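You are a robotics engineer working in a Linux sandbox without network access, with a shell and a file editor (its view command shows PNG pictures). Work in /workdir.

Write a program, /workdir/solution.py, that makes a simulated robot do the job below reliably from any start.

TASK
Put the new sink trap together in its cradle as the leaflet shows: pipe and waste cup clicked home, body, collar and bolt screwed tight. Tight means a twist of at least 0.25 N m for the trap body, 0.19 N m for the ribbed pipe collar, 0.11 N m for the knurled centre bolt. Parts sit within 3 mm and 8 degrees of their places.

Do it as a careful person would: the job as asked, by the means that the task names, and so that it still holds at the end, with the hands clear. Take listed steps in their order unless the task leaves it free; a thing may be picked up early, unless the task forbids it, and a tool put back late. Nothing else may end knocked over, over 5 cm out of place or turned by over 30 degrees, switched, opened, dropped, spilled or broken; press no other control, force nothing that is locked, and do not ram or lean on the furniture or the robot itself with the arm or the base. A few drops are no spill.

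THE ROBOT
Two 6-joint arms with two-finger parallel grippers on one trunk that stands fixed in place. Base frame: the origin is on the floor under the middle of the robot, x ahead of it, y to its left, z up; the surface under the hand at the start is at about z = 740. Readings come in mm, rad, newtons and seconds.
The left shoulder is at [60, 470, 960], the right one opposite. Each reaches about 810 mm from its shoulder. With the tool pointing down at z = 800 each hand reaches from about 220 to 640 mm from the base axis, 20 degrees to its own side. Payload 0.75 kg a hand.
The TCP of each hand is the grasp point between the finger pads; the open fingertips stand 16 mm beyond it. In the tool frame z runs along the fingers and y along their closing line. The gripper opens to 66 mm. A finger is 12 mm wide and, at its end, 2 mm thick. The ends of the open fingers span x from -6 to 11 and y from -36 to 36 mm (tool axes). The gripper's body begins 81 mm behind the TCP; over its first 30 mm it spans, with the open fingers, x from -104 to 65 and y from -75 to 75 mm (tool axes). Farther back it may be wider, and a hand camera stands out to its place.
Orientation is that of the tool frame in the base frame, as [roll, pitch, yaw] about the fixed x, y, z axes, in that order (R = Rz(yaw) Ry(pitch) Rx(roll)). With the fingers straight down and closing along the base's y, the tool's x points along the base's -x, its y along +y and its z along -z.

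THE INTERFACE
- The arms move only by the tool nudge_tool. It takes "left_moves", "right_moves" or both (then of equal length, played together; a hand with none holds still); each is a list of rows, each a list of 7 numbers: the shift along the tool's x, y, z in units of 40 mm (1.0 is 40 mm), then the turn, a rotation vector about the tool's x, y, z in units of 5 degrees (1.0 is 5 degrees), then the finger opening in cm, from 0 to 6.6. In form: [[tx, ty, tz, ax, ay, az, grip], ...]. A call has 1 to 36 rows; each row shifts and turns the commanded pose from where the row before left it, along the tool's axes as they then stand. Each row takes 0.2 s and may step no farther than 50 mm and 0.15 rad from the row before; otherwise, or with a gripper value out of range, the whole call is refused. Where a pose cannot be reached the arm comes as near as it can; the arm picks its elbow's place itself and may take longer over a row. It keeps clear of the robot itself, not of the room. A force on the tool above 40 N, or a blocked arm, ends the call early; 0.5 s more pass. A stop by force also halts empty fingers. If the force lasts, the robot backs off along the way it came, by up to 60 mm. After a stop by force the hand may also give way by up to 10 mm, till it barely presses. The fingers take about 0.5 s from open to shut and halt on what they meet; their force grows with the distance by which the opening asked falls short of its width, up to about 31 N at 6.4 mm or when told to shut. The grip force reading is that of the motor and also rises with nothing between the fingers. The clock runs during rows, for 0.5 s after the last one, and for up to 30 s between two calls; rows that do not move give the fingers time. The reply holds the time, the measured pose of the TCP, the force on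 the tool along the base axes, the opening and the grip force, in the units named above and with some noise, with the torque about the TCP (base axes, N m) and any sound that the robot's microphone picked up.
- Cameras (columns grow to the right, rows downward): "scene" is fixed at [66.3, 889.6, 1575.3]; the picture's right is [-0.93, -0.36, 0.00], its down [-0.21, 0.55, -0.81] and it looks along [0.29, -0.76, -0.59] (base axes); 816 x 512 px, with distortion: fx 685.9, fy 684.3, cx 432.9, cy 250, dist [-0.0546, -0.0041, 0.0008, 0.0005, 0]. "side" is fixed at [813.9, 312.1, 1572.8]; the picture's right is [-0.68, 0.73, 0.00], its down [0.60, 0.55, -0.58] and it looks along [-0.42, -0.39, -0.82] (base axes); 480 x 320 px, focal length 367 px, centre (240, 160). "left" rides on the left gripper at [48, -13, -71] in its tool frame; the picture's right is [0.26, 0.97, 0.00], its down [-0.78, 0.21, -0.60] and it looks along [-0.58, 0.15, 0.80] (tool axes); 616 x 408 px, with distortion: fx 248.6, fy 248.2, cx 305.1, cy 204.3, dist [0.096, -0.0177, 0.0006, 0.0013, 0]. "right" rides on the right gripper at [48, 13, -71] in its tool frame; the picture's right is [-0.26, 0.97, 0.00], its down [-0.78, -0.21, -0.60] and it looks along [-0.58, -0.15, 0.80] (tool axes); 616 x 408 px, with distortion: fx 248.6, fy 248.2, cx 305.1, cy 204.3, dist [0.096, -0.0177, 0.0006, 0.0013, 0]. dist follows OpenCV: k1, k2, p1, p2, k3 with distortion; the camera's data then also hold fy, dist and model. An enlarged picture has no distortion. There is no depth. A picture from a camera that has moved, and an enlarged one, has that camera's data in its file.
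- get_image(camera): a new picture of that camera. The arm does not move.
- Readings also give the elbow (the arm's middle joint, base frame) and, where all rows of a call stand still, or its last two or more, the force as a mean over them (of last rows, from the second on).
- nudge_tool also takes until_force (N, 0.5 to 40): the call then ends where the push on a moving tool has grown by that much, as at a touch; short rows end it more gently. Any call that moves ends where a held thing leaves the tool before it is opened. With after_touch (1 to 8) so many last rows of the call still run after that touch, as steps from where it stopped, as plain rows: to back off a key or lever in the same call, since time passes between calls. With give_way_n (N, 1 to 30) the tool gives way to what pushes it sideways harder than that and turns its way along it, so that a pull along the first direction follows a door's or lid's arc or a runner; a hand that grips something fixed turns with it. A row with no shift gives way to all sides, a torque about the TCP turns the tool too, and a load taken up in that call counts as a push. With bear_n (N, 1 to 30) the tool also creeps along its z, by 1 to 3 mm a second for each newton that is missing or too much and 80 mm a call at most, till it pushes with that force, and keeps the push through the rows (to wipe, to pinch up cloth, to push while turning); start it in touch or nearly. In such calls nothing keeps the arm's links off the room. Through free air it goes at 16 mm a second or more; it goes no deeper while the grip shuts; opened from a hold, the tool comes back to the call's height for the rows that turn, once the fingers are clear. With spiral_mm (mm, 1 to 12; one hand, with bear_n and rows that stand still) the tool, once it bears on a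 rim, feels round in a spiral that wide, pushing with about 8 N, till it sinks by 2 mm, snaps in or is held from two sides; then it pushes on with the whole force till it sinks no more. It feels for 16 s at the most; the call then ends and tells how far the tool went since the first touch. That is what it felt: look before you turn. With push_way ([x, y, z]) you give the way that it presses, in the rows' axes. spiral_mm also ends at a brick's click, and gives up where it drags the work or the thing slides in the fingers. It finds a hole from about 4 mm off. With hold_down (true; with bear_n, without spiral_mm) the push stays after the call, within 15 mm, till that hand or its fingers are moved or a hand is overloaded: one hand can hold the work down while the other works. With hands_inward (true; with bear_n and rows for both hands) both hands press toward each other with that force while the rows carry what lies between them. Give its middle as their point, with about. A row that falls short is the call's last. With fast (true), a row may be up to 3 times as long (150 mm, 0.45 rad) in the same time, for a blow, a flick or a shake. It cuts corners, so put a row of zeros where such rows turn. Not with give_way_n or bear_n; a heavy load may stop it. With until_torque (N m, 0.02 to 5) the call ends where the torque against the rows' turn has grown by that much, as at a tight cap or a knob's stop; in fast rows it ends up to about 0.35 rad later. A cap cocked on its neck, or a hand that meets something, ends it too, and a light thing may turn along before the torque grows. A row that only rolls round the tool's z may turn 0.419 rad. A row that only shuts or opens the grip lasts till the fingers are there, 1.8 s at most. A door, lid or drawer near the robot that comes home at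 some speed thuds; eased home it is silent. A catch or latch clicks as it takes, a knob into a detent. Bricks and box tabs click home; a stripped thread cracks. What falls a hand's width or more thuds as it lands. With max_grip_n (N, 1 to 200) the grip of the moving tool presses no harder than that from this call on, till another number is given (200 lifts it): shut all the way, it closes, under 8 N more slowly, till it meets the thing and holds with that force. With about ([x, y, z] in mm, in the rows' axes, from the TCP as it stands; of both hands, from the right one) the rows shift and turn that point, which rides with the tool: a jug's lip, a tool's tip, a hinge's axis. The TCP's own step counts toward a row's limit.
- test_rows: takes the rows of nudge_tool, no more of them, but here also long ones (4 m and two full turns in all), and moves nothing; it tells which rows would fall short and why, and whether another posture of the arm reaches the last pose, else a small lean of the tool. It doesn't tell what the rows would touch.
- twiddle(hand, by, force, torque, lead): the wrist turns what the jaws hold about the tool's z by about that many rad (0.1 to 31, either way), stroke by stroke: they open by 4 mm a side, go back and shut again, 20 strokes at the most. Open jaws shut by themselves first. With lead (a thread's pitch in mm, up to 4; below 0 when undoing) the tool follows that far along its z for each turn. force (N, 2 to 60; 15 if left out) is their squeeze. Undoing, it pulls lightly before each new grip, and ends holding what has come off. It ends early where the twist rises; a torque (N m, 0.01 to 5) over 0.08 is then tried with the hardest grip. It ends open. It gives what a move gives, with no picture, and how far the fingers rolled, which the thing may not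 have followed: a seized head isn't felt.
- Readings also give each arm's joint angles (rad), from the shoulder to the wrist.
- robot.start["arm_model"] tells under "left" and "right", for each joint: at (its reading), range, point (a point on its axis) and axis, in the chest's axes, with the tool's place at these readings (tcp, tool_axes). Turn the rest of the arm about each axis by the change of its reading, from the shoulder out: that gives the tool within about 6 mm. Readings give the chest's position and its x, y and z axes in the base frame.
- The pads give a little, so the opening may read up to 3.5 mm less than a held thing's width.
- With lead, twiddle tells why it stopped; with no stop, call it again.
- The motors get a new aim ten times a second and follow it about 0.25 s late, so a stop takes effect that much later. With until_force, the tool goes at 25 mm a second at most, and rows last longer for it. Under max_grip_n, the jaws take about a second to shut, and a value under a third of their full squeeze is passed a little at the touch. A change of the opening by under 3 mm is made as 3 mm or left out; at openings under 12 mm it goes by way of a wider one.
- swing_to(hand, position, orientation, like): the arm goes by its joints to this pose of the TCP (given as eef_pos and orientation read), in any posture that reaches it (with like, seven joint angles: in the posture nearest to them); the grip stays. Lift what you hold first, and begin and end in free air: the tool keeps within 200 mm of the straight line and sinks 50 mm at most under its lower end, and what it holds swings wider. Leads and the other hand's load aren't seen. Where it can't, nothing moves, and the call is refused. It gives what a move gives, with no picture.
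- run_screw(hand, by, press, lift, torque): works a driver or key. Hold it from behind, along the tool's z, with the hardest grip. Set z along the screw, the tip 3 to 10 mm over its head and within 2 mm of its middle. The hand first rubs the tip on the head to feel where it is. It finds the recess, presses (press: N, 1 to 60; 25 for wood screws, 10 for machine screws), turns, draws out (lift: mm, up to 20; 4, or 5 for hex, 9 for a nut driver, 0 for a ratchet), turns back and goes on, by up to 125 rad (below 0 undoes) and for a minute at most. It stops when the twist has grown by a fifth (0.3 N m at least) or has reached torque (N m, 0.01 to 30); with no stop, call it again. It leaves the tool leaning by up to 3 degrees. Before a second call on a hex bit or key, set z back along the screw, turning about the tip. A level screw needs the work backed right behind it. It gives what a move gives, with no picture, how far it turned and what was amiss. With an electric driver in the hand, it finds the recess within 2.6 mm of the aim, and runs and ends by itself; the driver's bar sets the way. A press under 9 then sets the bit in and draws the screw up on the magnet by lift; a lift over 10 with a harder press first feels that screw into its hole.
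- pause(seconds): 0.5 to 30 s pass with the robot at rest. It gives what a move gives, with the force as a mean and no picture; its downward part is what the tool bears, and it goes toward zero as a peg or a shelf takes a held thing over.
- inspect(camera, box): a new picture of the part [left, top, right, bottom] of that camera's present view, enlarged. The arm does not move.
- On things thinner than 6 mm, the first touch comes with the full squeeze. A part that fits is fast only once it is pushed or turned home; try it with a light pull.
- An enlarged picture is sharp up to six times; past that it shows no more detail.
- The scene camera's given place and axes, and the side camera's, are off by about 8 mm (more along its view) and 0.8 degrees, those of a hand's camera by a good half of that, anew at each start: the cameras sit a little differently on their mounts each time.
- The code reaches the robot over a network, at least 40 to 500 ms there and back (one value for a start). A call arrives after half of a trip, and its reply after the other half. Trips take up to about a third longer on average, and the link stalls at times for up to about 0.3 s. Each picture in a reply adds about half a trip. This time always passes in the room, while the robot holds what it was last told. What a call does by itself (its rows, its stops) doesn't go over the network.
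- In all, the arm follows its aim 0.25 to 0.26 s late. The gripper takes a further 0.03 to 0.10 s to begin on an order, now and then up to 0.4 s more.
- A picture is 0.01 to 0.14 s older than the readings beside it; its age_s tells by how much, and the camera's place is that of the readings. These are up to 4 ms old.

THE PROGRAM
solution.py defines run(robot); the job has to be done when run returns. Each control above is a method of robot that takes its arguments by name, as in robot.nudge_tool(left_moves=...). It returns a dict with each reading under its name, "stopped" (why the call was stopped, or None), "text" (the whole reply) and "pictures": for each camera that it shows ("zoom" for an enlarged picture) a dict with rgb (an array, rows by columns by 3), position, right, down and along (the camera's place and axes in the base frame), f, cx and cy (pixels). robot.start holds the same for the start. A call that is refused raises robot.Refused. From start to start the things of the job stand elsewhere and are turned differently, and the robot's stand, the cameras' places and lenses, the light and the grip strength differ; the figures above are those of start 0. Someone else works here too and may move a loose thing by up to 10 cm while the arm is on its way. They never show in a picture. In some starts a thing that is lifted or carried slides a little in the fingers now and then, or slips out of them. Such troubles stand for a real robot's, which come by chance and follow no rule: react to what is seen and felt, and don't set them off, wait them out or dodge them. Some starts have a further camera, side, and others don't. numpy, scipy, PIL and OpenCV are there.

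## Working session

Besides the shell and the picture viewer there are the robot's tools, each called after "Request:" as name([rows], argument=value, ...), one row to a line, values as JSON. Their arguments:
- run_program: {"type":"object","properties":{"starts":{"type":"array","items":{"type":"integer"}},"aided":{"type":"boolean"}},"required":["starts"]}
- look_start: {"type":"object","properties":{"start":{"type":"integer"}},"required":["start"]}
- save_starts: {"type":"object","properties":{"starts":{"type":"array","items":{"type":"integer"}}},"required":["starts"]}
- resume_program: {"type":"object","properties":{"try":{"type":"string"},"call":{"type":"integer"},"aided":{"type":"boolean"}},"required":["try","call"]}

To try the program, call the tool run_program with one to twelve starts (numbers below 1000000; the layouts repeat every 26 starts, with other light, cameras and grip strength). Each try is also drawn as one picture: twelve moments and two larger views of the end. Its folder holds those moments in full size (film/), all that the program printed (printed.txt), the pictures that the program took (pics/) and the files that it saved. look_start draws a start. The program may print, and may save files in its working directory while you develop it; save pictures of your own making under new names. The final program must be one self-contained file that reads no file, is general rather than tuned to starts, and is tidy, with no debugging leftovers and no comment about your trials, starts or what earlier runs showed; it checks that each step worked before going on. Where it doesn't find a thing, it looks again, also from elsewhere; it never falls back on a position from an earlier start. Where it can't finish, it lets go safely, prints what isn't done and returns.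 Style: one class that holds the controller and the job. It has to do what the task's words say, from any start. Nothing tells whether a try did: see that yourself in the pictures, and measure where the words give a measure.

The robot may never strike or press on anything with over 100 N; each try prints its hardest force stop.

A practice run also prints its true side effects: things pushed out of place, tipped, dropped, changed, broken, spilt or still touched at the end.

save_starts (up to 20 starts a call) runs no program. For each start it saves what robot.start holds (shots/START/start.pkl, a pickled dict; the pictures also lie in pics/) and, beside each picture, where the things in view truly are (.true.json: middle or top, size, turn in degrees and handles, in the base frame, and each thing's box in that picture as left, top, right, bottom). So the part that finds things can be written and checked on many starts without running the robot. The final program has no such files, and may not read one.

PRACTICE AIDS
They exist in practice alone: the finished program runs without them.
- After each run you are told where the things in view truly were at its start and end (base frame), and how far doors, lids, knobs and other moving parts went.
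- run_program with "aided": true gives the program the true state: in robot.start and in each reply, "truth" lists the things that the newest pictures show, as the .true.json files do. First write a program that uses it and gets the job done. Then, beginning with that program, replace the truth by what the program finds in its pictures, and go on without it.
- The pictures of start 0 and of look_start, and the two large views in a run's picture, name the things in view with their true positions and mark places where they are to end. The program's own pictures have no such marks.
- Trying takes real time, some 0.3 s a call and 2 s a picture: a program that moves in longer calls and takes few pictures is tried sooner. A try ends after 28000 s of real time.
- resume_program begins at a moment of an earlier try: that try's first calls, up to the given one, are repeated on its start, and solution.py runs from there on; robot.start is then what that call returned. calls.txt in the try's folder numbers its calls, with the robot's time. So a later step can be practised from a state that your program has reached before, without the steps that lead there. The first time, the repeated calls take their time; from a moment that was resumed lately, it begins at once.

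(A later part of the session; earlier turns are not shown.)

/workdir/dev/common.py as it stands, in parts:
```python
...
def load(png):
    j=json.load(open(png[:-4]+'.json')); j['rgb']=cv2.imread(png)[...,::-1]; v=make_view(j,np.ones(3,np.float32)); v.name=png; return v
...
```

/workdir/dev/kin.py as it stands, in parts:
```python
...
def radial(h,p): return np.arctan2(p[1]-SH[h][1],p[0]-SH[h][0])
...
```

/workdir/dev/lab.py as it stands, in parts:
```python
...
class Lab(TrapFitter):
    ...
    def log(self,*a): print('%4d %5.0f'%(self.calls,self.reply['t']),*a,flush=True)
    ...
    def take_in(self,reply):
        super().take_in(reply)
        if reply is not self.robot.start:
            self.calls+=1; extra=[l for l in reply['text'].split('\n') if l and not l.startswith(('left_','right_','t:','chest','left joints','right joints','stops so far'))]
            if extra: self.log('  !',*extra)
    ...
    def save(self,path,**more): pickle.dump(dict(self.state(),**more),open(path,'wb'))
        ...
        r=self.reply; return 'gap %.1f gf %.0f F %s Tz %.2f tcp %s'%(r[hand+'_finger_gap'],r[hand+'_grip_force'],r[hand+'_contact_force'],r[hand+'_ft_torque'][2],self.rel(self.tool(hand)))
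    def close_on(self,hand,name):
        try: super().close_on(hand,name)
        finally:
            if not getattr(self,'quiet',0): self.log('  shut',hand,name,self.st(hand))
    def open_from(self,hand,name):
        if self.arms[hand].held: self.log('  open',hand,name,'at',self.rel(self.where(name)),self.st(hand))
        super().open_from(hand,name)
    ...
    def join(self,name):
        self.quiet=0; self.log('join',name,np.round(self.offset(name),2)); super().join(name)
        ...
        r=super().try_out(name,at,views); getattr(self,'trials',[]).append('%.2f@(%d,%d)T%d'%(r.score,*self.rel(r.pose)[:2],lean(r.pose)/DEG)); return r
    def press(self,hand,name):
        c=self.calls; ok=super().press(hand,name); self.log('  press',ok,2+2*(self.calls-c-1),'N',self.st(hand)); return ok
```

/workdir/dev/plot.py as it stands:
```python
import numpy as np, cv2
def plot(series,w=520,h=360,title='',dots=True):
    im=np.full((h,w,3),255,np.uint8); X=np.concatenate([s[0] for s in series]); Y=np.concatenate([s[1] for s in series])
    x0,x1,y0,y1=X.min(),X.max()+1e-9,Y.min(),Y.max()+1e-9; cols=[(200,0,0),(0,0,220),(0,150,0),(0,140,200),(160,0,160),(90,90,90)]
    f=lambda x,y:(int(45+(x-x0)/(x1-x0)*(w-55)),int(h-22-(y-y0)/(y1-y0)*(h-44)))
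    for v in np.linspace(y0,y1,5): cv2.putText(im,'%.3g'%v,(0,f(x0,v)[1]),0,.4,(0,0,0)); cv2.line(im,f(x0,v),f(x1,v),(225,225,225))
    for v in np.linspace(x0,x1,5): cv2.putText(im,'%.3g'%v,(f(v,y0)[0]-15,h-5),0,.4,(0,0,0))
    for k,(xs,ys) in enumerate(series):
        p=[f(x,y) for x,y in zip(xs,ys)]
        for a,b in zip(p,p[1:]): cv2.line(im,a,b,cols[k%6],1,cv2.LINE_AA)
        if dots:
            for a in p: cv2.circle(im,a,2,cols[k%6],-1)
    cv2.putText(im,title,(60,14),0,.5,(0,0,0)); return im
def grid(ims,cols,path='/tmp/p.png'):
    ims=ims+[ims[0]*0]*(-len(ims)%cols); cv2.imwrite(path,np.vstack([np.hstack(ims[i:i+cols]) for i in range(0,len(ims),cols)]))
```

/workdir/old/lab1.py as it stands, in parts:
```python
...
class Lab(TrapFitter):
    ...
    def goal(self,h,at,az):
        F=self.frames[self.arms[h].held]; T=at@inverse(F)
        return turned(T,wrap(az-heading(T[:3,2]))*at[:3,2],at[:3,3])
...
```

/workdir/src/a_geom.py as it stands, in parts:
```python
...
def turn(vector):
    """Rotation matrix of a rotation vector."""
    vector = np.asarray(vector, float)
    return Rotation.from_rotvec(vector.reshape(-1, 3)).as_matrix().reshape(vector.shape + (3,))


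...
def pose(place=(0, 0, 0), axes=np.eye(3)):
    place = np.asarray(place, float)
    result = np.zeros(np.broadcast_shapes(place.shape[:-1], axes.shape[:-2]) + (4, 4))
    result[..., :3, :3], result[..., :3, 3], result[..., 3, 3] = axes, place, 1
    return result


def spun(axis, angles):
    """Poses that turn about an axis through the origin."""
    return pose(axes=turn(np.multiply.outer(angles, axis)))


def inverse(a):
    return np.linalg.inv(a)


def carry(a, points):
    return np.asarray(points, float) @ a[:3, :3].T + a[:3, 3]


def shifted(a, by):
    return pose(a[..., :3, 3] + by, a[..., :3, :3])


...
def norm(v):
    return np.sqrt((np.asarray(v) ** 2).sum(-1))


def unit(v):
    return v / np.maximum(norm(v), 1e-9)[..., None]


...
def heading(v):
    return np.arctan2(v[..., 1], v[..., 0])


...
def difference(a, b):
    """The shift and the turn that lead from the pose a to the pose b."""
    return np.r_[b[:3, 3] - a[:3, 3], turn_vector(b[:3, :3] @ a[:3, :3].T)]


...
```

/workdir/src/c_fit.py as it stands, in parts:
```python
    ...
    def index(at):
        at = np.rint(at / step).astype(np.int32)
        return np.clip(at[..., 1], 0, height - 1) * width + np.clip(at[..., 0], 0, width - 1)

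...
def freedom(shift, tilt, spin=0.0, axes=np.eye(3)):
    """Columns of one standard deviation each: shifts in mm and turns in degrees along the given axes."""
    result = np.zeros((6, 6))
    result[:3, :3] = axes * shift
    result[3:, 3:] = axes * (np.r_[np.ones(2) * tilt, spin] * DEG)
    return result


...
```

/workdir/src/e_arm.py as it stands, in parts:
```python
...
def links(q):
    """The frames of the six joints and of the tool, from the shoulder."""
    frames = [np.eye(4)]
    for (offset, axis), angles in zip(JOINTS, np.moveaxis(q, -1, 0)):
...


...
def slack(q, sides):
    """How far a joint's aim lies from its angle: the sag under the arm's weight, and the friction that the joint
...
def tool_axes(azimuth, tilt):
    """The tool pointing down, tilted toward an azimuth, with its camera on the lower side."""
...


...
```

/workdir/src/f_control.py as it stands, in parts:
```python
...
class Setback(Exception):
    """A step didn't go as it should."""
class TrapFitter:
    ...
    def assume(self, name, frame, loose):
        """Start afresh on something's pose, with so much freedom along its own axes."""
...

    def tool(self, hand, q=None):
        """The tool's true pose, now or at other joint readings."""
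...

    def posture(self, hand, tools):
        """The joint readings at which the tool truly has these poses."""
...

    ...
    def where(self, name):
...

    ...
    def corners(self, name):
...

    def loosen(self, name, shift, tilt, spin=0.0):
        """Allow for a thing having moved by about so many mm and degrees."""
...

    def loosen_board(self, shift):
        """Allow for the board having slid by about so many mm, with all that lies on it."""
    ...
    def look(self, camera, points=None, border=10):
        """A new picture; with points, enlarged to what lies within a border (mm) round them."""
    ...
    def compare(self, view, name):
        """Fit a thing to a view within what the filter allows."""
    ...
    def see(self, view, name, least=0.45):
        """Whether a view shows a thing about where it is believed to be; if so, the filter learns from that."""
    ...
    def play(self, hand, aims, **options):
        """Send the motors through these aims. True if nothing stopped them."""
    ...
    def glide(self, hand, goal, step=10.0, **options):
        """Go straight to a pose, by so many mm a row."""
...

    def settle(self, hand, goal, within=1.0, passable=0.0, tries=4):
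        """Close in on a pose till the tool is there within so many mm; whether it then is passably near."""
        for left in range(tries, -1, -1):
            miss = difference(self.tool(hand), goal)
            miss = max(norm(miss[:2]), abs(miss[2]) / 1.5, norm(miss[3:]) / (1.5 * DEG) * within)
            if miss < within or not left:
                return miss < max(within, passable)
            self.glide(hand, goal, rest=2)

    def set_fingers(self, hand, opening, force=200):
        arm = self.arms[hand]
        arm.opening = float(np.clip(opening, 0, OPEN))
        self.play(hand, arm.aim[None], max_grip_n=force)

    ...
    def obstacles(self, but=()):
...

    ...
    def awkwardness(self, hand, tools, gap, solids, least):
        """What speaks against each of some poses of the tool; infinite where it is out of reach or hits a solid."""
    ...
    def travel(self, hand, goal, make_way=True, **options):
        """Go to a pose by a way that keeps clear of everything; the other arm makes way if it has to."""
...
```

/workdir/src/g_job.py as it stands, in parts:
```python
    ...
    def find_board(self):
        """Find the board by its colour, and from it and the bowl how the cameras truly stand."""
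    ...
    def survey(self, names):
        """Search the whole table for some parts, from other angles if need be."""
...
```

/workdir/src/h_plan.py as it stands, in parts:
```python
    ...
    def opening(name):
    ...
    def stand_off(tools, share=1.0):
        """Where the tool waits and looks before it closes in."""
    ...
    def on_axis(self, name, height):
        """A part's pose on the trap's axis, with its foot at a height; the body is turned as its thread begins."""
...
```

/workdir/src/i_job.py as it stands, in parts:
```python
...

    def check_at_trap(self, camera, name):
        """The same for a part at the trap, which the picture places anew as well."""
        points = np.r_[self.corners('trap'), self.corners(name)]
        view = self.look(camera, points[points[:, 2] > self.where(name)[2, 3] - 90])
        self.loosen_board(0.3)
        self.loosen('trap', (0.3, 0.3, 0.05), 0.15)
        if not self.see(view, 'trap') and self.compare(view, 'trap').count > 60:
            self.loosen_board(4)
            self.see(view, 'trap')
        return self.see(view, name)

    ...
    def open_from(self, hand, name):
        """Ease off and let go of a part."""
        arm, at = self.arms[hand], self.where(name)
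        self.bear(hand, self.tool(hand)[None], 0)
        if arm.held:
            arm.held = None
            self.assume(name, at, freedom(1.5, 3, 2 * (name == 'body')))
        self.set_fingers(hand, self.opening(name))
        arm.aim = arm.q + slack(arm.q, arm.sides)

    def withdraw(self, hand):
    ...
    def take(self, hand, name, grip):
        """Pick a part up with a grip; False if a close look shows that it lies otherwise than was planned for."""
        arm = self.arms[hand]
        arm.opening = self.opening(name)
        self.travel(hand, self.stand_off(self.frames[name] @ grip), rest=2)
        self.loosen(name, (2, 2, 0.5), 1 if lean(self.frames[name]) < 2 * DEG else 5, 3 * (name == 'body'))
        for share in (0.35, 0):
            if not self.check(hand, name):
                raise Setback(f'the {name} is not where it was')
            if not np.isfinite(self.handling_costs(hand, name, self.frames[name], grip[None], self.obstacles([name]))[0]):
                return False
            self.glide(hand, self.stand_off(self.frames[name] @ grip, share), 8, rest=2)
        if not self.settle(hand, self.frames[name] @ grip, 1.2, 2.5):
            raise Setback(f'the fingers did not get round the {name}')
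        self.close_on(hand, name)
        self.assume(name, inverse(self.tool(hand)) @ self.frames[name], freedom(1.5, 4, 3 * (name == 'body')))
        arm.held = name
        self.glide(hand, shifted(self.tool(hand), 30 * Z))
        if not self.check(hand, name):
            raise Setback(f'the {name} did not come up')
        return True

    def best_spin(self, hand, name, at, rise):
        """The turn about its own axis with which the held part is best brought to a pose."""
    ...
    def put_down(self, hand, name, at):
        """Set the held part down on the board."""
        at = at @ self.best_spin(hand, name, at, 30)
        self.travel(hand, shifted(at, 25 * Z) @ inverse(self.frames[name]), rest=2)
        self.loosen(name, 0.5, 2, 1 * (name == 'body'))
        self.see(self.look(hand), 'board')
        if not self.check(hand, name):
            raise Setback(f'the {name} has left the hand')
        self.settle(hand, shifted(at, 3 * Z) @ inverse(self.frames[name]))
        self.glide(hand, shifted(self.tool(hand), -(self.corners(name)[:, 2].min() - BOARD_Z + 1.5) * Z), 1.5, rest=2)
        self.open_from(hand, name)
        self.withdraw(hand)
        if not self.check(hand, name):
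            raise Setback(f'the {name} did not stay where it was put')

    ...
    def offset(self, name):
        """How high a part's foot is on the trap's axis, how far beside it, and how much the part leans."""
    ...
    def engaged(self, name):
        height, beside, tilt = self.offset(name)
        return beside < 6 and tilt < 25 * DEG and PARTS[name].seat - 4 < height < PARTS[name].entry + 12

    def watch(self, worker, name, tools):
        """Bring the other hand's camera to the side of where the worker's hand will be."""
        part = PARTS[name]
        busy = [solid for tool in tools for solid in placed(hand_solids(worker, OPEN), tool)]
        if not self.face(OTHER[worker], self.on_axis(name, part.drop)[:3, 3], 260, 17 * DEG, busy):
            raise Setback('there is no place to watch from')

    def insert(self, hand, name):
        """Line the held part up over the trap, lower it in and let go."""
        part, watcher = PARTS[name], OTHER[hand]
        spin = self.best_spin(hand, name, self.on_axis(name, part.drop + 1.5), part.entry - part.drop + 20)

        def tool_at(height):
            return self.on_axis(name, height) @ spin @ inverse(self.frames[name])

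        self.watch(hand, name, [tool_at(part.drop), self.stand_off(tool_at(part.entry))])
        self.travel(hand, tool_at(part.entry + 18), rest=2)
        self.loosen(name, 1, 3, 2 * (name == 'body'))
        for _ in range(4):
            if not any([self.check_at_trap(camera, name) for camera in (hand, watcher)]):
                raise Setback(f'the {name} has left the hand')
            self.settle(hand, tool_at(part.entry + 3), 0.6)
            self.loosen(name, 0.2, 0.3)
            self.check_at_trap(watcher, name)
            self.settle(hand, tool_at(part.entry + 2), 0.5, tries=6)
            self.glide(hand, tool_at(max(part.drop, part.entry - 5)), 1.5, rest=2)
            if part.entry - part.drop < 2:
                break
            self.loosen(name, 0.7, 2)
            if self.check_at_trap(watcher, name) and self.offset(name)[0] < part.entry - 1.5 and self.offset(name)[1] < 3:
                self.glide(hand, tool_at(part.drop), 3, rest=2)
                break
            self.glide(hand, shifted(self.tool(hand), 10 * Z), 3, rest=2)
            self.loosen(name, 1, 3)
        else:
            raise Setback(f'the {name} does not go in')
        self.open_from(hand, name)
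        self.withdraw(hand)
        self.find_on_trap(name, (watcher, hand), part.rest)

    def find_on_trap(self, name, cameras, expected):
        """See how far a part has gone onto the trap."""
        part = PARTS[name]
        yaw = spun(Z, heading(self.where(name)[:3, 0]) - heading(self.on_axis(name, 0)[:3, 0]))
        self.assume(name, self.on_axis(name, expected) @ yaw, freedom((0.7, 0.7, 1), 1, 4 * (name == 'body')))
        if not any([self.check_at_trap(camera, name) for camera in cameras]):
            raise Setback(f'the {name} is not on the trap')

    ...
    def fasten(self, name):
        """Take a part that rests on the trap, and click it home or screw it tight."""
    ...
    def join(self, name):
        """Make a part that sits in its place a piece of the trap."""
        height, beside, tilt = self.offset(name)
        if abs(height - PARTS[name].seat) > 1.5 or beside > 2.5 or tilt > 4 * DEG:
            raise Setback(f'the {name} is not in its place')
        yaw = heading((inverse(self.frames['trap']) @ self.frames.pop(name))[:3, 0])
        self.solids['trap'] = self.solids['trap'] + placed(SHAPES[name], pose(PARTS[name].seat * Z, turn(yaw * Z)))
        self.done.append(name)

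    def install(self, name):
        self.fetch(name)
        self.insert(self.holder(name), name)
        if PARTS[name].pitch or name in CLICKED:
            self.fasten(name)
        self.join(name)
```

Request:
run_program(starts=[1,7])

```text
start 1: the program ran to its end; ended at 83 s after 93 calls; force stops 0; side effects: none; picture: runs/048_start1/film.png
truly, at the start (base frame, mm): red bowl seal middle [400.0, 185.0, 761.0], turned -90.0 degrees; blue pipe washer middle [535.0, 205.0, 762.0], turned -90.0 degrees; black waste gasket middle [395.0, -130.0, 761.0], turned -90.0 degrees; waste flange middle [453.0, -320.0, 756.0], turned -138.0 degrees; domed stopper middle [584.0, -226.0, 761.0], turned 141.0 degrees; trap body middle [512.0, 308.0, 790.0], turned 124.0 degrees; tail pipe middle [621.0, 219.0, 797.0], turned 36.0 degrees; ribbed pipe collar middle [492.0, -49.0, 761.0], turned -54.0 degrees; waste cup middle [339.0, -9.0, 773.0], turned 148.0 degrees; knurled centre bolt middle [604.0, -26.0, 770.0], turned 41.0 degrees; trap bowl middle [525.0, 45.0, 778.0], turned -90.0 degrees; teal trap board middle [480.0, 45.0, 755.0], turned -90.0 degrees; leaflet middle [775.0, -37.0, 873.0], turned -90.0 degrees
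truly, at the end (base frame, mm): red bowl seal middle [400.0, 185.0, 761.0], turned -90.0 degrees; blue pipe washer middle [535.0, 205.0, 762.0], turned -90.0 degrees; black waste gasket middle [395.0, -130.0, 761.0], turned -90.0 degrees; waste flange middle [453.0, -320.0, 756.0], turned -138.0 degrees; domed stopper middle [584.0, -226.0, 761.0], turned 141.0 degrees; trap body middle [512.0, 308.0, 790.0], turned 124.0 degrees; tail pipe middle [621.0, 219.0, 797.0], turned 36.0 degrees; ribbed pipe collar middle [492.0, -49.0, 761.0], turned -54.0 degrees; waste cup middle [339.0, -9.0, 773.0], turned 148.0 degrees; knurled centre bolt middle [604.0, -26.0, 770.0], turned 41.0 degrees; trap bowl middle [525.0, 45.0, 778.0], turned -90.0 degrees; teal trap board middle [480.0, 45.0, 755.0], turned -90.0 degrees; leaflet middle [775.0, -37.0, 873.0], turned -90.0 degrees

start 7: the program ran to its end; ended at 112 s after 93 calls; force stops 0; side effects: none; picture: runs/048_start7/film.png
truly, at the start (base frame, mm): red bowl seal middle [350.0, 35.0, 761.0], turned -90.0 degrees; blue pipe washer middle [485.0, 55.0, 762.0], turned -90.0 degrees; black waste gasket middle [345.0, -280.0, 761.0], turned -90.0 degrees; waste flange middle [361.0, -469.0, 756.0], turned 27.0 degrees; domed stopper middle [544.0, -417.0, 761.0], turned 113.0 degrees; trap body middle [293.0, 162.0, 790.0], turned -122.0 degrees; tail pipe middle [546.0, 242.0, 797.0], turned -178.0 degrees; ribbed pipe collar middle [384.0, -96.0, 761.0], turned -16.0 degrees; waste cup middle [467.0, -225.0, 773.0], turned 115.0 degrees; knurled centre bolt middle [551.0, -103.0, 770.0], turned 51.0 degrees; trap bowl middle [475.0, -105.0, 778.0], turned -90.0 degrees; teal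 trap board middle [430.0, -105.0, 755.0], turned -90.0 degrees
truly, at the end (base frame, mm): red bowl seal middle [350.0, 35.0, 761.0], turned -90.0 degrees; blue pipe washer middle [485.0, 55.0, 762.0], turned -90.0 degrees; black waste gasket middle [345.0, -280.0, 761.0], turned -90.0 degrees; waste flange middle [361.0, -469.0, 756.0], turned 27.0 degrees; domed stopper middle [544.0, -417.0, 761.0], turned 113.0 degrees; trap body middle [293.0, 162.0, 790.0], turned -122.0 degrees; tail pipe middle [546.0, 242.0, 797.0], turned -178.0 degrees; ribbed pipe collar middle [384.0, -96.0, 761.0], turned -16.0 degrees; waste cup middle [467.0, -225.0, 773.0], turned 115.0 degrees; knurled centre bolt middle [551.0, -103.0, 770.0], turned 51.0 degrees; trap bowl middle [475.0, -105.0, 778.0], turned -90.0 degrees; teal trap board middle [430.0, -105.0, 755.0], turned -90.0 degrees; leaflet middle [765.0, -174.0, 873.0], turned -104.0 degrees
```

```bash
cd /workdir/dev; cat > t.py <<'EOF'
from lab import *
from plot import *
S=[]
for s in (1,7):
    R=pickle.load(open(f'../runs/048_start{s}/rec.pkl','rb')); A=np.array([r[0] for r in R]); Q=np.array([r[1] for r in R]); S.append(((A-A[0])*1000,(Q-Q[0])*1000)); print(Q[0])
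grid([plot([(A[:,j],Q[:,j]) for A,Q in S],title='joint %d'%(j+1)) for j in range(6)],3)
EOF
python t.py
```

```text
[-0.74  0.59  1.3   0.02  0.54 -0.03]
[ 0.72  0.34  1.71 -0.    0.38  0.03]
```

View /tmp/p.png

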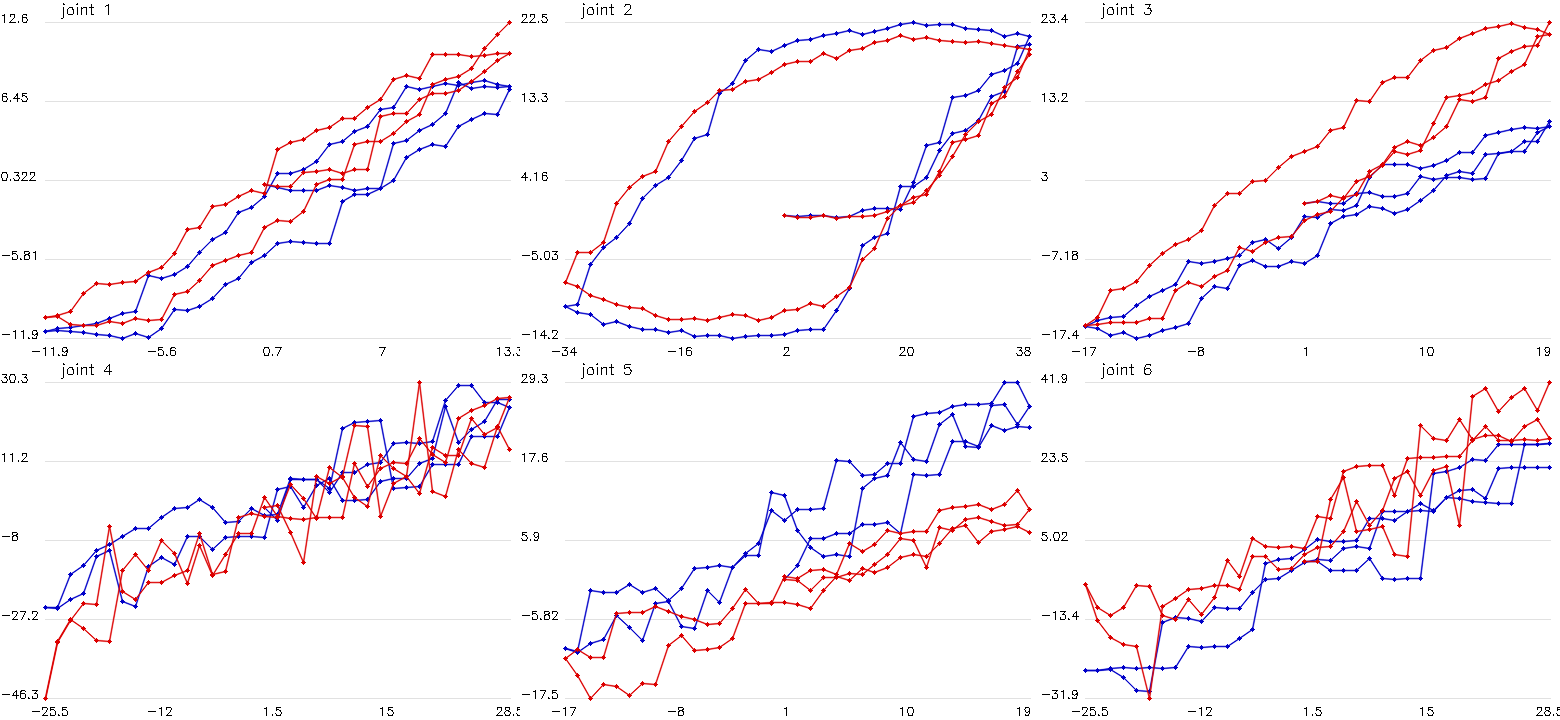

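```bash
cd /workdir/dev; cat > t.py <<'EOF'
from lab import *
from plot import *
ims=[]
for s in (1,7):
    R=pickle.load(open(f'../runs/048_start{s}/rec.pkl','rb')); A=np.array([r[0] for r in R]); Q=np.array([r[1] for r in R])
    D=np.array([difference(links(a)[6],links(q)[6]) for a,q in zip(A,Q)]); Rz=turn(Q[0,0]*Z); D=np.c_[D[:,:3]@Rz,D[:,3:]@Rz*1000]; n=np.arange(len(D))
    ims+=[plot([(n,D[:,j]) for j in range(3)],title='pos lag radial(b) tangential(r) z(g)'),plot([(n,D[:,j]) for j in range(3,6)],title='rot lag'),plot([(n,(A-Q)[:,j]*1000) for j in (0,3,5)],title='lag j1 j4 j6')]
grid(ims,3)
EOF
python t.py
```

```text
(no output)
```

View /tmp/p.png

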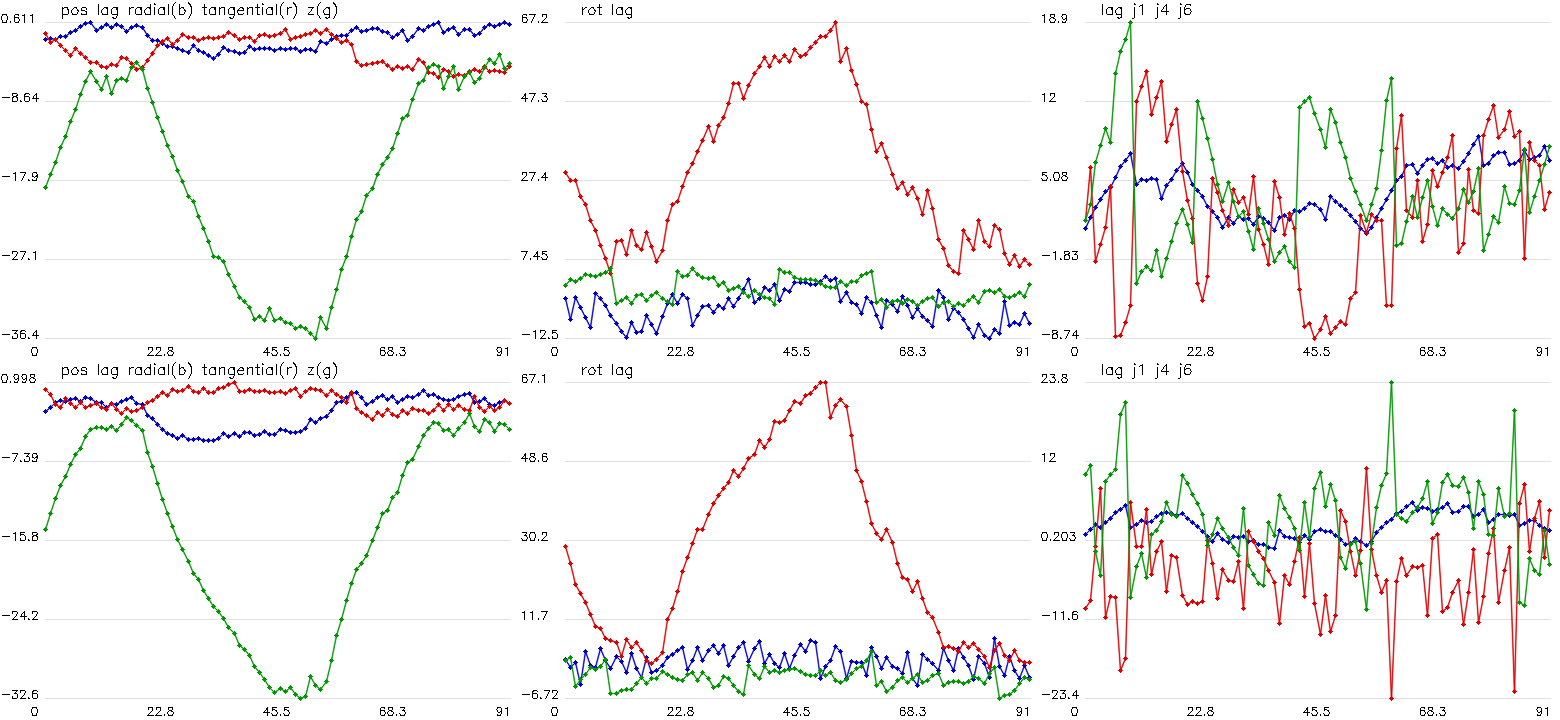

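```bash
cd /workdir; cat > solution.py <<'EOF'
import sys; sys.path.insert(0,'/workdir/dev')
from lab import *
def steer(self,hand,shift,theta):
    arm=self.arms[hand]; step=self.posture(hand,shifted(self.tool(hand),shift))-arm.q
    before,arm.sides=arm.sides,np.clip(arm.sides+step/theta,-1,1)
    self.play(hand,(arm.aim+step+slack(arm.q,arm.sides)-slack(arm.q,before))[None])
def run(robot):
    L=Lab(robot); L.pictures=False; L.log=lambda *a:0
    L.find_board(); rec=[]; rng=np.random.default_rng(0)
    hand='left' if L.frames['board'][1,3]>-20 else 'right'
    for k in range(24):
        theta,gain=[(.001,.6),(.002,1),(.002,.6),(.004,.8)][k%4]
        P=carry(L.frames['board'],(0,0,(130,190,240)[k//8])); T0=pose(P)@tool_axes(heading(P-SHOULDERS[hand][:3,3])+rng.normal()*.2,40*DEG)
        (L.travel if k==0 else L.glide)(hand,shifted(T0,30*Z),rest=0)
        L.glide(hand,shifted(T0,10*Z+rng.normal(size=3)*1.2),rest=2); L.take_in(robot.pause(seconds=2.5)); tr=[]
        for i in range(16):
            e=(L.tool(hand)@inverse(T0)@np.r_[P-40*Z,1])[:3]-(P-40*Z); tr.append(e)
            if e[2]<-2.5: break
            down=1.5 if (norm(e[:2])<.5 and e[2]<2) or e[2]<0 else np.clip((e[2]-1.2)*.6,0,3)
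            steer(L,hand,np.r_[-e[:2]*gain,-down],theta)
        tr=np.array(tr); rec.append((theta,gain,tr))
    pickle.dump(rec,open('rec.pkl','wb'))
EOF
cat > dev/t.py <<'EOF'
from lab import *
R=[r for f in sorted(glob.glob(f'../runs/{sys.argv[1]}_*/rec.pkl')) for r in pickle.load(open(f,'rb'))]
for key in sorted({r[:2] for r in R}):
    T=[r[2] for r in R if r[:2]==key]
    at=lambda t,z:norm(np.array([np.interp(-z,np.maximum.accumulate(-t[:,2]),t[:,j]) for j in (0,1)]))
    print(key,'calls',[len(t)-1 for t in T]); print('   err at 0',np.array([at(t,0) for t in T]).round(1),'at -2',np.array([at(t,-2) for t in T]).round(1))
    for t in T[1::7]: print('      ',' '.join('%.1f/%.1f'%(norm(e[:2]),e[2]) for e in t))
EOF
```

```text
(no output)
```

Request:
run_program(starts=[1,7])

```text
start 1: the program ran to its end; ended at 349 s after 295 calls; force stops 0; side effects: none; picture: runs/049_start1/film.png
truly, at the start (base frame, mm): red bowl seal middle [400.0, 185.0, 761.0], turned -90.0 degrees; blue pipe washer middle [535.0, 205.0, 762.0], turned -90.0 degrees; black waste gasket middle [395.0, -130.0, 761.0], turned -90.0 degrees; waste flange middle [453.0, -320.0, 756.0], turned -138.0 degrees; domed stopper middle [584.0, -226.0, 761.0], turned 141.0 degrees; trap body middle [512.0, 308.0, 790.0], turned 124.0 degrees; tail pipe middle [621.0, 219.0, 797.0], turned 36.0 degrees; ribbed pipe collar middle [492.0, -49.0, 761.0], turned -54.0 degrees; waste cup middle [339.0, -9.0, 773.0], turned 148.0 degrees; knurled centre bolt middle [604.0, -26.0, 770.0], turned 41.0 degrees; trap bowl middle [525.0, 45.0, 778.0], turned -90.0 degrees; teal trap board middle [480.0, 45.0, 755.0], turned -90.0 degrees; leaflet middle [775.0, -37.0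, 873.0], turned -90.0 degrees
truly, at the end (base frame, mm): red bowl seal middle [400.0, 185.0, 761.0], turned -90.0 degrees; blue pipe washer middle [535.0, 205.0, 762.0], turned -90.0 degrees; black waste gasket middle [395.0, -130.0, 761.0], turned -90.0 degrees; waste flange middle [453.0, -320.0, 756.0], turned -138.0 degrees; domed stopper middle [584.0, -226.0, 761.0], turned 141.0 degrees; trap body middle [512.0, 308.0, 790.0], turned 124.0 degrees; tail pipe middle [621.0, 219.0, 797.0], turned 36.0 degrees; ribbed pipe collar middle [492.0, -49.0, 761.0], turned -54.0 degrees; waste cup middle [339.0, -9.0, 773.0], turned 148.0 degrees; knurled centre bolt middle [604.0, -26.0, 770.0], turned 41.0 degrees; trap bowl middle [525.0, 45.0, 778.0], turned -90.0 degrees; teal trap board middle [480.0, 45.0, 755.0], turned -90.0 degrees; leaflet middle [775.0, -37.0, 873.0], turned -90.0 degrees

start 7: the program ran to its end; ended at 439 s after 298 calls; force stops 0; side effects: none; picture: runs/049_start7/film.png
truly, at the start (base frame, mm): red bowl seal middle [350.0, 35.0, 761.0], turned -90.0 degrees; blue pipe washer middle [485.0, 55.0, 762.0], turned -90.0 degrees; black waste gasket middle [345.0, -280.0, 761.0], turned -90.0 degrees; waste flange middle [361.0, -469.0, 756.0], turned 27.0 degrees; domed stopper middle [544.0, -417.0, 761.0], turned 113.0 degrees; trap body middle [293.0, 162.0, 790.0], turned -122.0 degrees; tail pipe middle [546.0, 242.0, 797.0], turned -178.0 degrees; ribbed pipe collar middle [384.0, -96.0, 761.0], turned -16.0 degrees; waste cup middle [467.0, -225.0, 773.0], turned 115.0 degrees; knurled centre bolt middle [551.0, -103.0, 770.0], turned 51.0 degrees; trap bowl middle [475.0, -105.0, 778.0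], turned -90.0 degrees; teal trap board middle [430.0, -105.0, 755.0], turned -90.0 degrees
truly, at the end (base frame, mm): red bowl seal middle [350.0, 35.0, 761.0], turned -90.0 degrees; blue pipe washer middle [485.0, 55.0, 762.0], turned -90.0 degrees; black waste gasket middle [345.0, -280.0, 761.0], turned -90.0 degrees; waste flange middle [361.0, -469.0, 756.0], turned 27.0 degrees; domed stopper middle [544.0, -417.0, 761.0], turned 113.0 degrees; trap body middle [293.0, 162.0, 790.0], turned -122.0 degrees; tail pipe middle [546.0, 242.0, 797.0], turned -178.0 degrees; ribbed pipe collar middle [384.0, -96.0, 761.0], turned -16.0 degrees; waste cup middle [467.0, -225.0, 773.0], turned 115.0 degrees; knurled centre bolt middle [551.0, -103.0, 770.0], turned 51.0 degrees; trap bowl middle [475.0, -105.0, 778.0], turned -90.0 degrees; teal trap board middle [430.0, -105.0, 755.0], turned -90.0 degrees; leaflet middle [765.0, -174.0, 873.0], turned -104.0 degrees
```

```bash
cd /workdir/dev; python t.py 049
```

```text
(0.001, 0.6) calls [11, 12, 6, 9, 8, 11, 15, 8, 9, 10, 9, 8]
   err at 0 [0.1 1.3 0.5 0.7 0.4 0.5 0.4 1.  0.5 0.9 1.2 0.3] at -2 [0.2 0.3 0.8 1.  0.7 1.5 0.4 1.  0.6 0.5 0.5 0.8]
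       0.5/10.3 0.3/9.2 0.2/4.6 0.2/3.1 0.5/0.6 0.7/1.3 1.6/1.6 0.3/2.8 1.0/1.9 1.5/0.2 0.7/-0.6 0.4/-1.5 0.9/-4.1
       1.0/11.9 1.6/10.7 0.9/7.3 1.5/4.1 0.7/2.8 0.8/2.2 0.1/1.3 0.6/-0.3 0.6/-2.1 0.1/-3.6
(0.002, 0.6) calls [7, 9, 10, 6, 9, 10, 7, 9, 11, 7, 8, 10]
   err at 0 [0.4 0.5 1.4 1.3 0.9 0.4 0.5 0.4 0.5 1.2 0.5 0.5] at -2 [1.3 1.9 1.8 1.  0.7 1.6 0.6 0.5 0.9 1.  0.3 0.7]
       3.0/7.4 0.6/5.3 0.7/2.8 0.4/1.9 0.8/1.4 1.0/0.9 2.3/-1.2 2.6/-1.8 1.5/-2.4 0.5/-3.8
       2.6/12.6 2.8/12.3 1.3/9.1 1.9/5.3 0.3/2.1 0.4/1.7 1.2/1.3 1.0/0.5 1.5/-0.4 1.8/-0.8 0.7/-1.2 1.1/-3.2
(0.002, 1) calls [12, 7, 14, 10, 5, 13, 12, 12, 8, 10, 8, 8]
   err at 0 [1.3 0.9 0.4 0.2 0.2 1.6 0.8 1.5 0.4 1.4 1.8 0.5] at -2 [0.9 1.  0.5 0.8 0.8 0.4 0.8 0.6 0.6 0.4 0.3 0.8]
       1.3/9.4 1.4/7.7 1.4/4.0 1.7/2.2 1.5/-0.8 1.7/-0.7 0.8/-1.7 1.6/-2.7
       0.7/13.5 1.8/11.7 2.1/9.2 0.2/5.7 0.8/3.3 0.6/1.0 0.6/-0.4 0.7/-0.9 0.5/-3.4
(0.004, 0.8) calls [7, 7, 10, 13, 8, 9, 9, 8, 8, 10, 10, 11]
   err at 0 [0.7 0.1 1.  1.  1.4 0.9 1.2 1.8 0.3 0.3 0.4 0.7] at -2 [1.8 1.6 1.  1.8 0.5 0.6 1.1 1.3 0.4 1.2 0.5 0.3]
       1.9/7.7 1.9/3.8 1.4/2.6 1.8/2.6 0.4/-0.4 1.5/-0.4 1.6/-2.1 0.8/-4.6
       2.0/13.0 1.1/11.3 0.9/8.8 0.9/5.6 1.0/3.2 0.1/2.0 0.2/0.7 0.4/-2.2 0.3/-3.4
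```

```bash
cd /workdir; python - <<'EOF'
p='/workdir/src/f_control.py'; s=open(p).read()
a=s.index("    def settle("); b=s.index("    def set_fingers(")
s=s[:a]+'''    def steer(self, hand, shift):
        """Shift the tool by a little. The joints' friction is made up for by degrees, so that nothing overshoots."""
        arm = self.arms[hand]
        step = self.posture(hand, shifted(self.tool(hand), shift)) - arm.q
        before, arm.sides = arm.sides, np.clip(arm.sides + step / 0.0015, -1, 1)
        if not self.play(hand, (arm.aim + step + slack(arm.q, arm.sides) - slack(arm.q, before))[None]):
            raise Setback('the hand was held up')

    def settle(self, hand, goal, within=1.2):
        """Close in on a pose till the tool is there within so many mm; whether it came that near, or nearly."""
        for _ in range(5):
            miss = goal[:3, 3] - self.tool(hand)[:3, 3]
            if norm(miss) < within:
                break
            self.steer(hand, 0.7 * miss / max(1, norm(miss) / 3))
        return norm(goal[:3, 3] - self.tool(hand)[:3, 3]) < 2 * within

    def lower(self, hand, point, goal, gate):
        """Bring a point that rides with the tool down to a goal in short steps, pressing lightly at the most. It waits
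        to be lined up before it passes the gate, a height above the goal. Returns by how much it fell short."""
        pressed, miss = 0.0, carry(self.tool(hand), point) - goal
        for count in range(30):
            lined_up = norm(miss[:2]) < 0.45 + 0.02 * count or miss[2] < gate - 1
            if pressed > 7 or (lined_up and abs(miss[2]) < 0.6) or (gate > 0 and miss[2] < 0):
                break
            if miss[2] > gate + 2 or not lined_up:
                down = np.clip(0.6 * (miss[2] - gate - min(gate + 0.3, 1.2)), -0.8 * (gate == 0), 3)
            else:
                down = min(miss[2] * 0.8, 1.5 if miss[2] > gate - 3 else 4)
            self.steer(hand, np.r_[-0.65 * miss[:2] / max(1, norm(miss[:2]) / 2), -down])
            height, miss = miss[2], carry(self.tool(hand), point) - goal
            pressed = max(0.0, pressed + down - (height - miss[2]))
        return miss[2]

'''+s[b:]
open(p,'w').write(s)

p='/workdir/src/i_job.py'; s=open(p).read()
s=s.replace("self.settle(hand, self.frames[name] @ grip, 1.2, 2.5)","self.settle(hand, self.frames[name] @ grip)")
s=s.replace("""        self.settle(hand, shifted(at, 3 * Z) @ inverse(self.frames[name]))
        self.glide(hand, shifted(self.tool(hand), -(self.corners(name)[:, 2].min() - BOARD_Z + 1.5) * Z), 1.5, rest=2)
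""","""        self.glide(hand, shifted(at, 7 * Z) @ inverse(self.frames[name]), 5)
        foot = self.where(name)[:3, 3] - (self.corners(name)[:, 2].min() - BOARD_Z + 1) * Z
        self.lower(hand, self.frames[name][:3, 3], foot, 20)
""")
a=s.index("    def insert("); b=s.index("    def press(")
s=s[:a]+'''    def insert(self, hand, name):
        """Line the held part up over the trap, lower it in and let go."""
        part, watcher = PARTS[name], OTHER[hand]
        spin = self.best_spin(hand, name, self.on_axis(name, part.drop + 1.5), part.entry - part.drop + 20)

        def tool_at(height):
            return self.on_axis(name, height) @ spin @ inverse(self.frames[name])

        def lower_to(height, gate):
            return self.lower(hand, self.frames[name][:3, 3], self.on_axis(name, height)[:3, 3], gate)

        self.watch(hand, name, [tool_at(part.drop), self.stand_off(tool_at(part.entry))])
        self.travel(hand, tool_at(part.entry + 24), rest=2)
        for _ in range(4):
            self.loosen(name, 1, 3, 2 * (name == 'body'))
            if not any([self.check_at_trap(camera, name) for camera in (hand, watcher)]):
                raise Setback(f'the {name} has left the hand')
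            self.glide(hand, tool_at(part.entry + 8), 5, rest=2)
            self.loosen(name, 0.2, 0.3)
            self.check_at_trap(watcher, name)
            if name in BY_THE_WALL:
                # The fingertips have to stay above the rim, or they would push it over as they open.
                tips = carry(inverse(self.frames[name]), [(-2, 0, 16), (8, 0, 16)])[:, 2].min()
                lower_to(part.entry + 1.2 - tips, 0)
                break
            height = max(part.drop, part.entry - 6)
            lower_to(height, part.entry - height)
            self.loosen(name, 0.7, 2)
            if self.check_at_trap(watcher, name) and self.offset(name)[0] < part.entry - 1.5 and self.offset(name)[1] < 3:
                lower_to(part.drop, 99)
                break
            self.glide(hand, shifted(self.tool(hand), 22 * Z), 5, rest=2)
        else:
            raise Setback(f'the {name} does not go in')
        self.open_from(hand, name)
        self.withdraw(hand)
        self.find_on_trap(name, (watcher, hand), part.rest)

    def find_on_trap(self, name, cameras, expected):
        """See how far a part has gone onto the trap."""
        part = PARTS[name]
        yaw = spun(Z, heading(self.where(name)[:3, 0]) - heading(self.on_axis(name, 0)[:3, 0]))
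        self.assume(name, self.on_axis(name, expected) @ yaw, freedom((0.7, 0.7, 1), 1, 4 * (name == 'body')))
        views = [self.look_at_trap(camera, name) for camera in cameras]
        trials = []
        for height in np.r_[expected, np.arange(part.seat, part.entry + 4, 7)]:
            self.assume(name, self.on_axis(name, height) @ yaw,
                        freedom((1, 1, 3.5), 6, 6 * (name == 'body')) * (0.4 if height == expected else 1))
            found = self.compare(views[0], name)
            self.assume(name, found.pose, freedom(0.7, 1.5, 3 * (name == 'body')))
            trials.append(((found.score + self.compare(views[1], name).score) / 2, found.pose))
            if trials[-1][0] > part.clear:
                break
        self.assume(name, max(trials, key=lambda trial: trial[0])[1], freedom(0.7, 1.5, 3 * (name == 'body')))
        if not any([self.see(view, name) for view in views]):
            raise Setback(f'the {name} is not on the trap')

    def tamp(self, name):
        """Push a part that hangs askew down to its seat with both fingertips."""
        part, section, up = PARTS[name], SHAPES[name][0].corners, self.where(name)[:3, 2]
        gap, tips = 2 * section[:, 0].max() - 6, np.array([8, 0, 16])
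        poses = spun(Z, AZIMUTHS) @ tool_axes(0, np.arange(10, 56, 5)[:, None] * DEG) @ pose(-tips)
        high, low = (self.on_axis(None, height + section[:, 1].max()) for height in (self.offset(name)[0] + 16, part.seat))
        costs = np.array([sum(self.awkwardness(hand, at @ poses, gap + 6, self.obstacles([name]), -2) for at in (high, low))
                          for hand in HANDS]) + 8 * ((low @ poses)[..., :3, 1] @ unit(np.cross(Z, up))) ** 2
        if not np.isfinite(costs.min()):
            raise Setback(f'there is no room to work on the {name}')
        side, *index = np.unravel_index(costs.argmin(), costs.shape)
        hand, tool = HANDS[side], poses[tuple(index)]
        self.watch(hand, name, [low @ tool, self.stand_off(high @ tool)])
        self.arms[hand].opening = gap
        self.travel(hand, shifted(high @ tool, 15 * Z), rest=2)
        self.check_at_trap(hand, name)
        high, low = (self.on_axis(None, height + section[:, 1].max()) for height in (self.offset(name)[0] + 14, part.seat))
        self.glide(hand, high @ tool, 5, rest=2)
        self.lower(hand, tips, low[:3, 3] + Z, high[2, 3] - low[2, 3] - 8)
        self.glide(hand, high @ tool, 5)
        self.withdraw(hand)
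        self.find_on_trap(name, (OTHER[hand], hand), part.seat)

'''+s[b:]
a=s.index("    def check_at_trap("); b=s.index("    def close_on(")
s=s[:a]+'''    def look_at_trap(self, camera, name):
        """A close picture of a part at the trap, from which the trap is placed anew."""
        points = np.r_[self.corners('trap'), self.corners(name)]
        view = self.look(camera, points[points[:, 2] > self.where(name)[2, 3] - 90], 16)
        self.loosen_board(0.3)
        self.loosen('trap', (0.3, 0.3, 0.05), 0.15)
        if not self.see(view, 'trap') and self.compare(view, 'trap').count > 60:
            self.loosen_board(4)
            self.see(view, 'trap')
        return view

    def check_at_trap(self, camera, name):
        return self.see(self.look_at_trap(camera, name), name)

'''+s[b:]
s=s.replace("""        self.set_fingers(hand, self.opening(name))
        arm.aim""","""        self.set_fingers(hand, 13 if name in BY_THE_WALL else self.opening(name))
        arm.aim""")
s=s.replace("""        if abs(height - PARTS[name].seat) > 1.5 or beside > 2.5 or tilt > 4 * DEG:
            raise Setback(f'the {name} is not in its place')
""","""        if not self.seated(name):
            raise Setback(f'the {name} is not in its place')
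""").replace("""        height, beside, tilt = self.offset(name)
        if not self.seated""","""        if not self.seated""")
s=s.replace("""    def watch(""","""    def seated(self, name):
        height, beside, tilt = self.offset(name)
        return abs(height - PARTS[name].seat) < 1.3 and beside < 2.5 and tilt < 2.5 * DEG

    def watch(""")
s=s.replace("""            self.fasten(name)
        self.join""","""            self.fasten(name)
        elif not self.seated(name):
            self.tamp(name)
        self.join""")
open(p,'w').write(s)
p='/workdir/dev/lab.py'; s=open(p).read()
s+='''    def lower(self,hand,point,goal,gate):
        self.tr=[]; self.pt=(point,goal); r=super().lower(hand,point,goal,gate); self.pt=None
        e=carry(self.tool(hand),point)-goal
        self.log('  lower gate %.1f:'%gate,' '.join(self.tr),'-> %.1f/%.1f'%(norm(e[:2]),e[2]),'F',self.reply[hand+'_contact_force']); return r
    pt=None
    def steer(self,hand,shift):
        if self.pt: e=carry(self.tool(hand),self.pt[0])-self.pt[1]; self.tr.append('%.1f/%.1f'%(norm(e[:2]),e[2]))
        super().steer(hand,shift)
    def tamp(self,name):
        self.log('tamp',name,np.round(self.offset(name),2)); super().tamp(name)
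'''
open(p,'w').write(s)
EOF
cat > solution.py <<'EOF'
import sys; sys.path.insert(0,'/workdir/dev')
from lab import *
def run(robot):
    out=sys.stdout; sys.stdout=open('log.txt','w')
    L=Lab(robot)
    try:
        L.find_board()
        L.survey(["seal","washer","body","cup","pipe","collar","bolt",'gasket','flange','stopper'])
        for name in PARTS:
            L.save('before_%s.pkl'%name); L.log('=====',name)
            L.install(name)
    except Setback as e: L.log('SETBACK',e); print('SETBACK',e,file=out)
    finally: sys.stdout=out
    print(L.done)
EOF
python -c "
import sys; sys.path.insert(0,'dev')
from lab import *"
```

```text
(no output)
```

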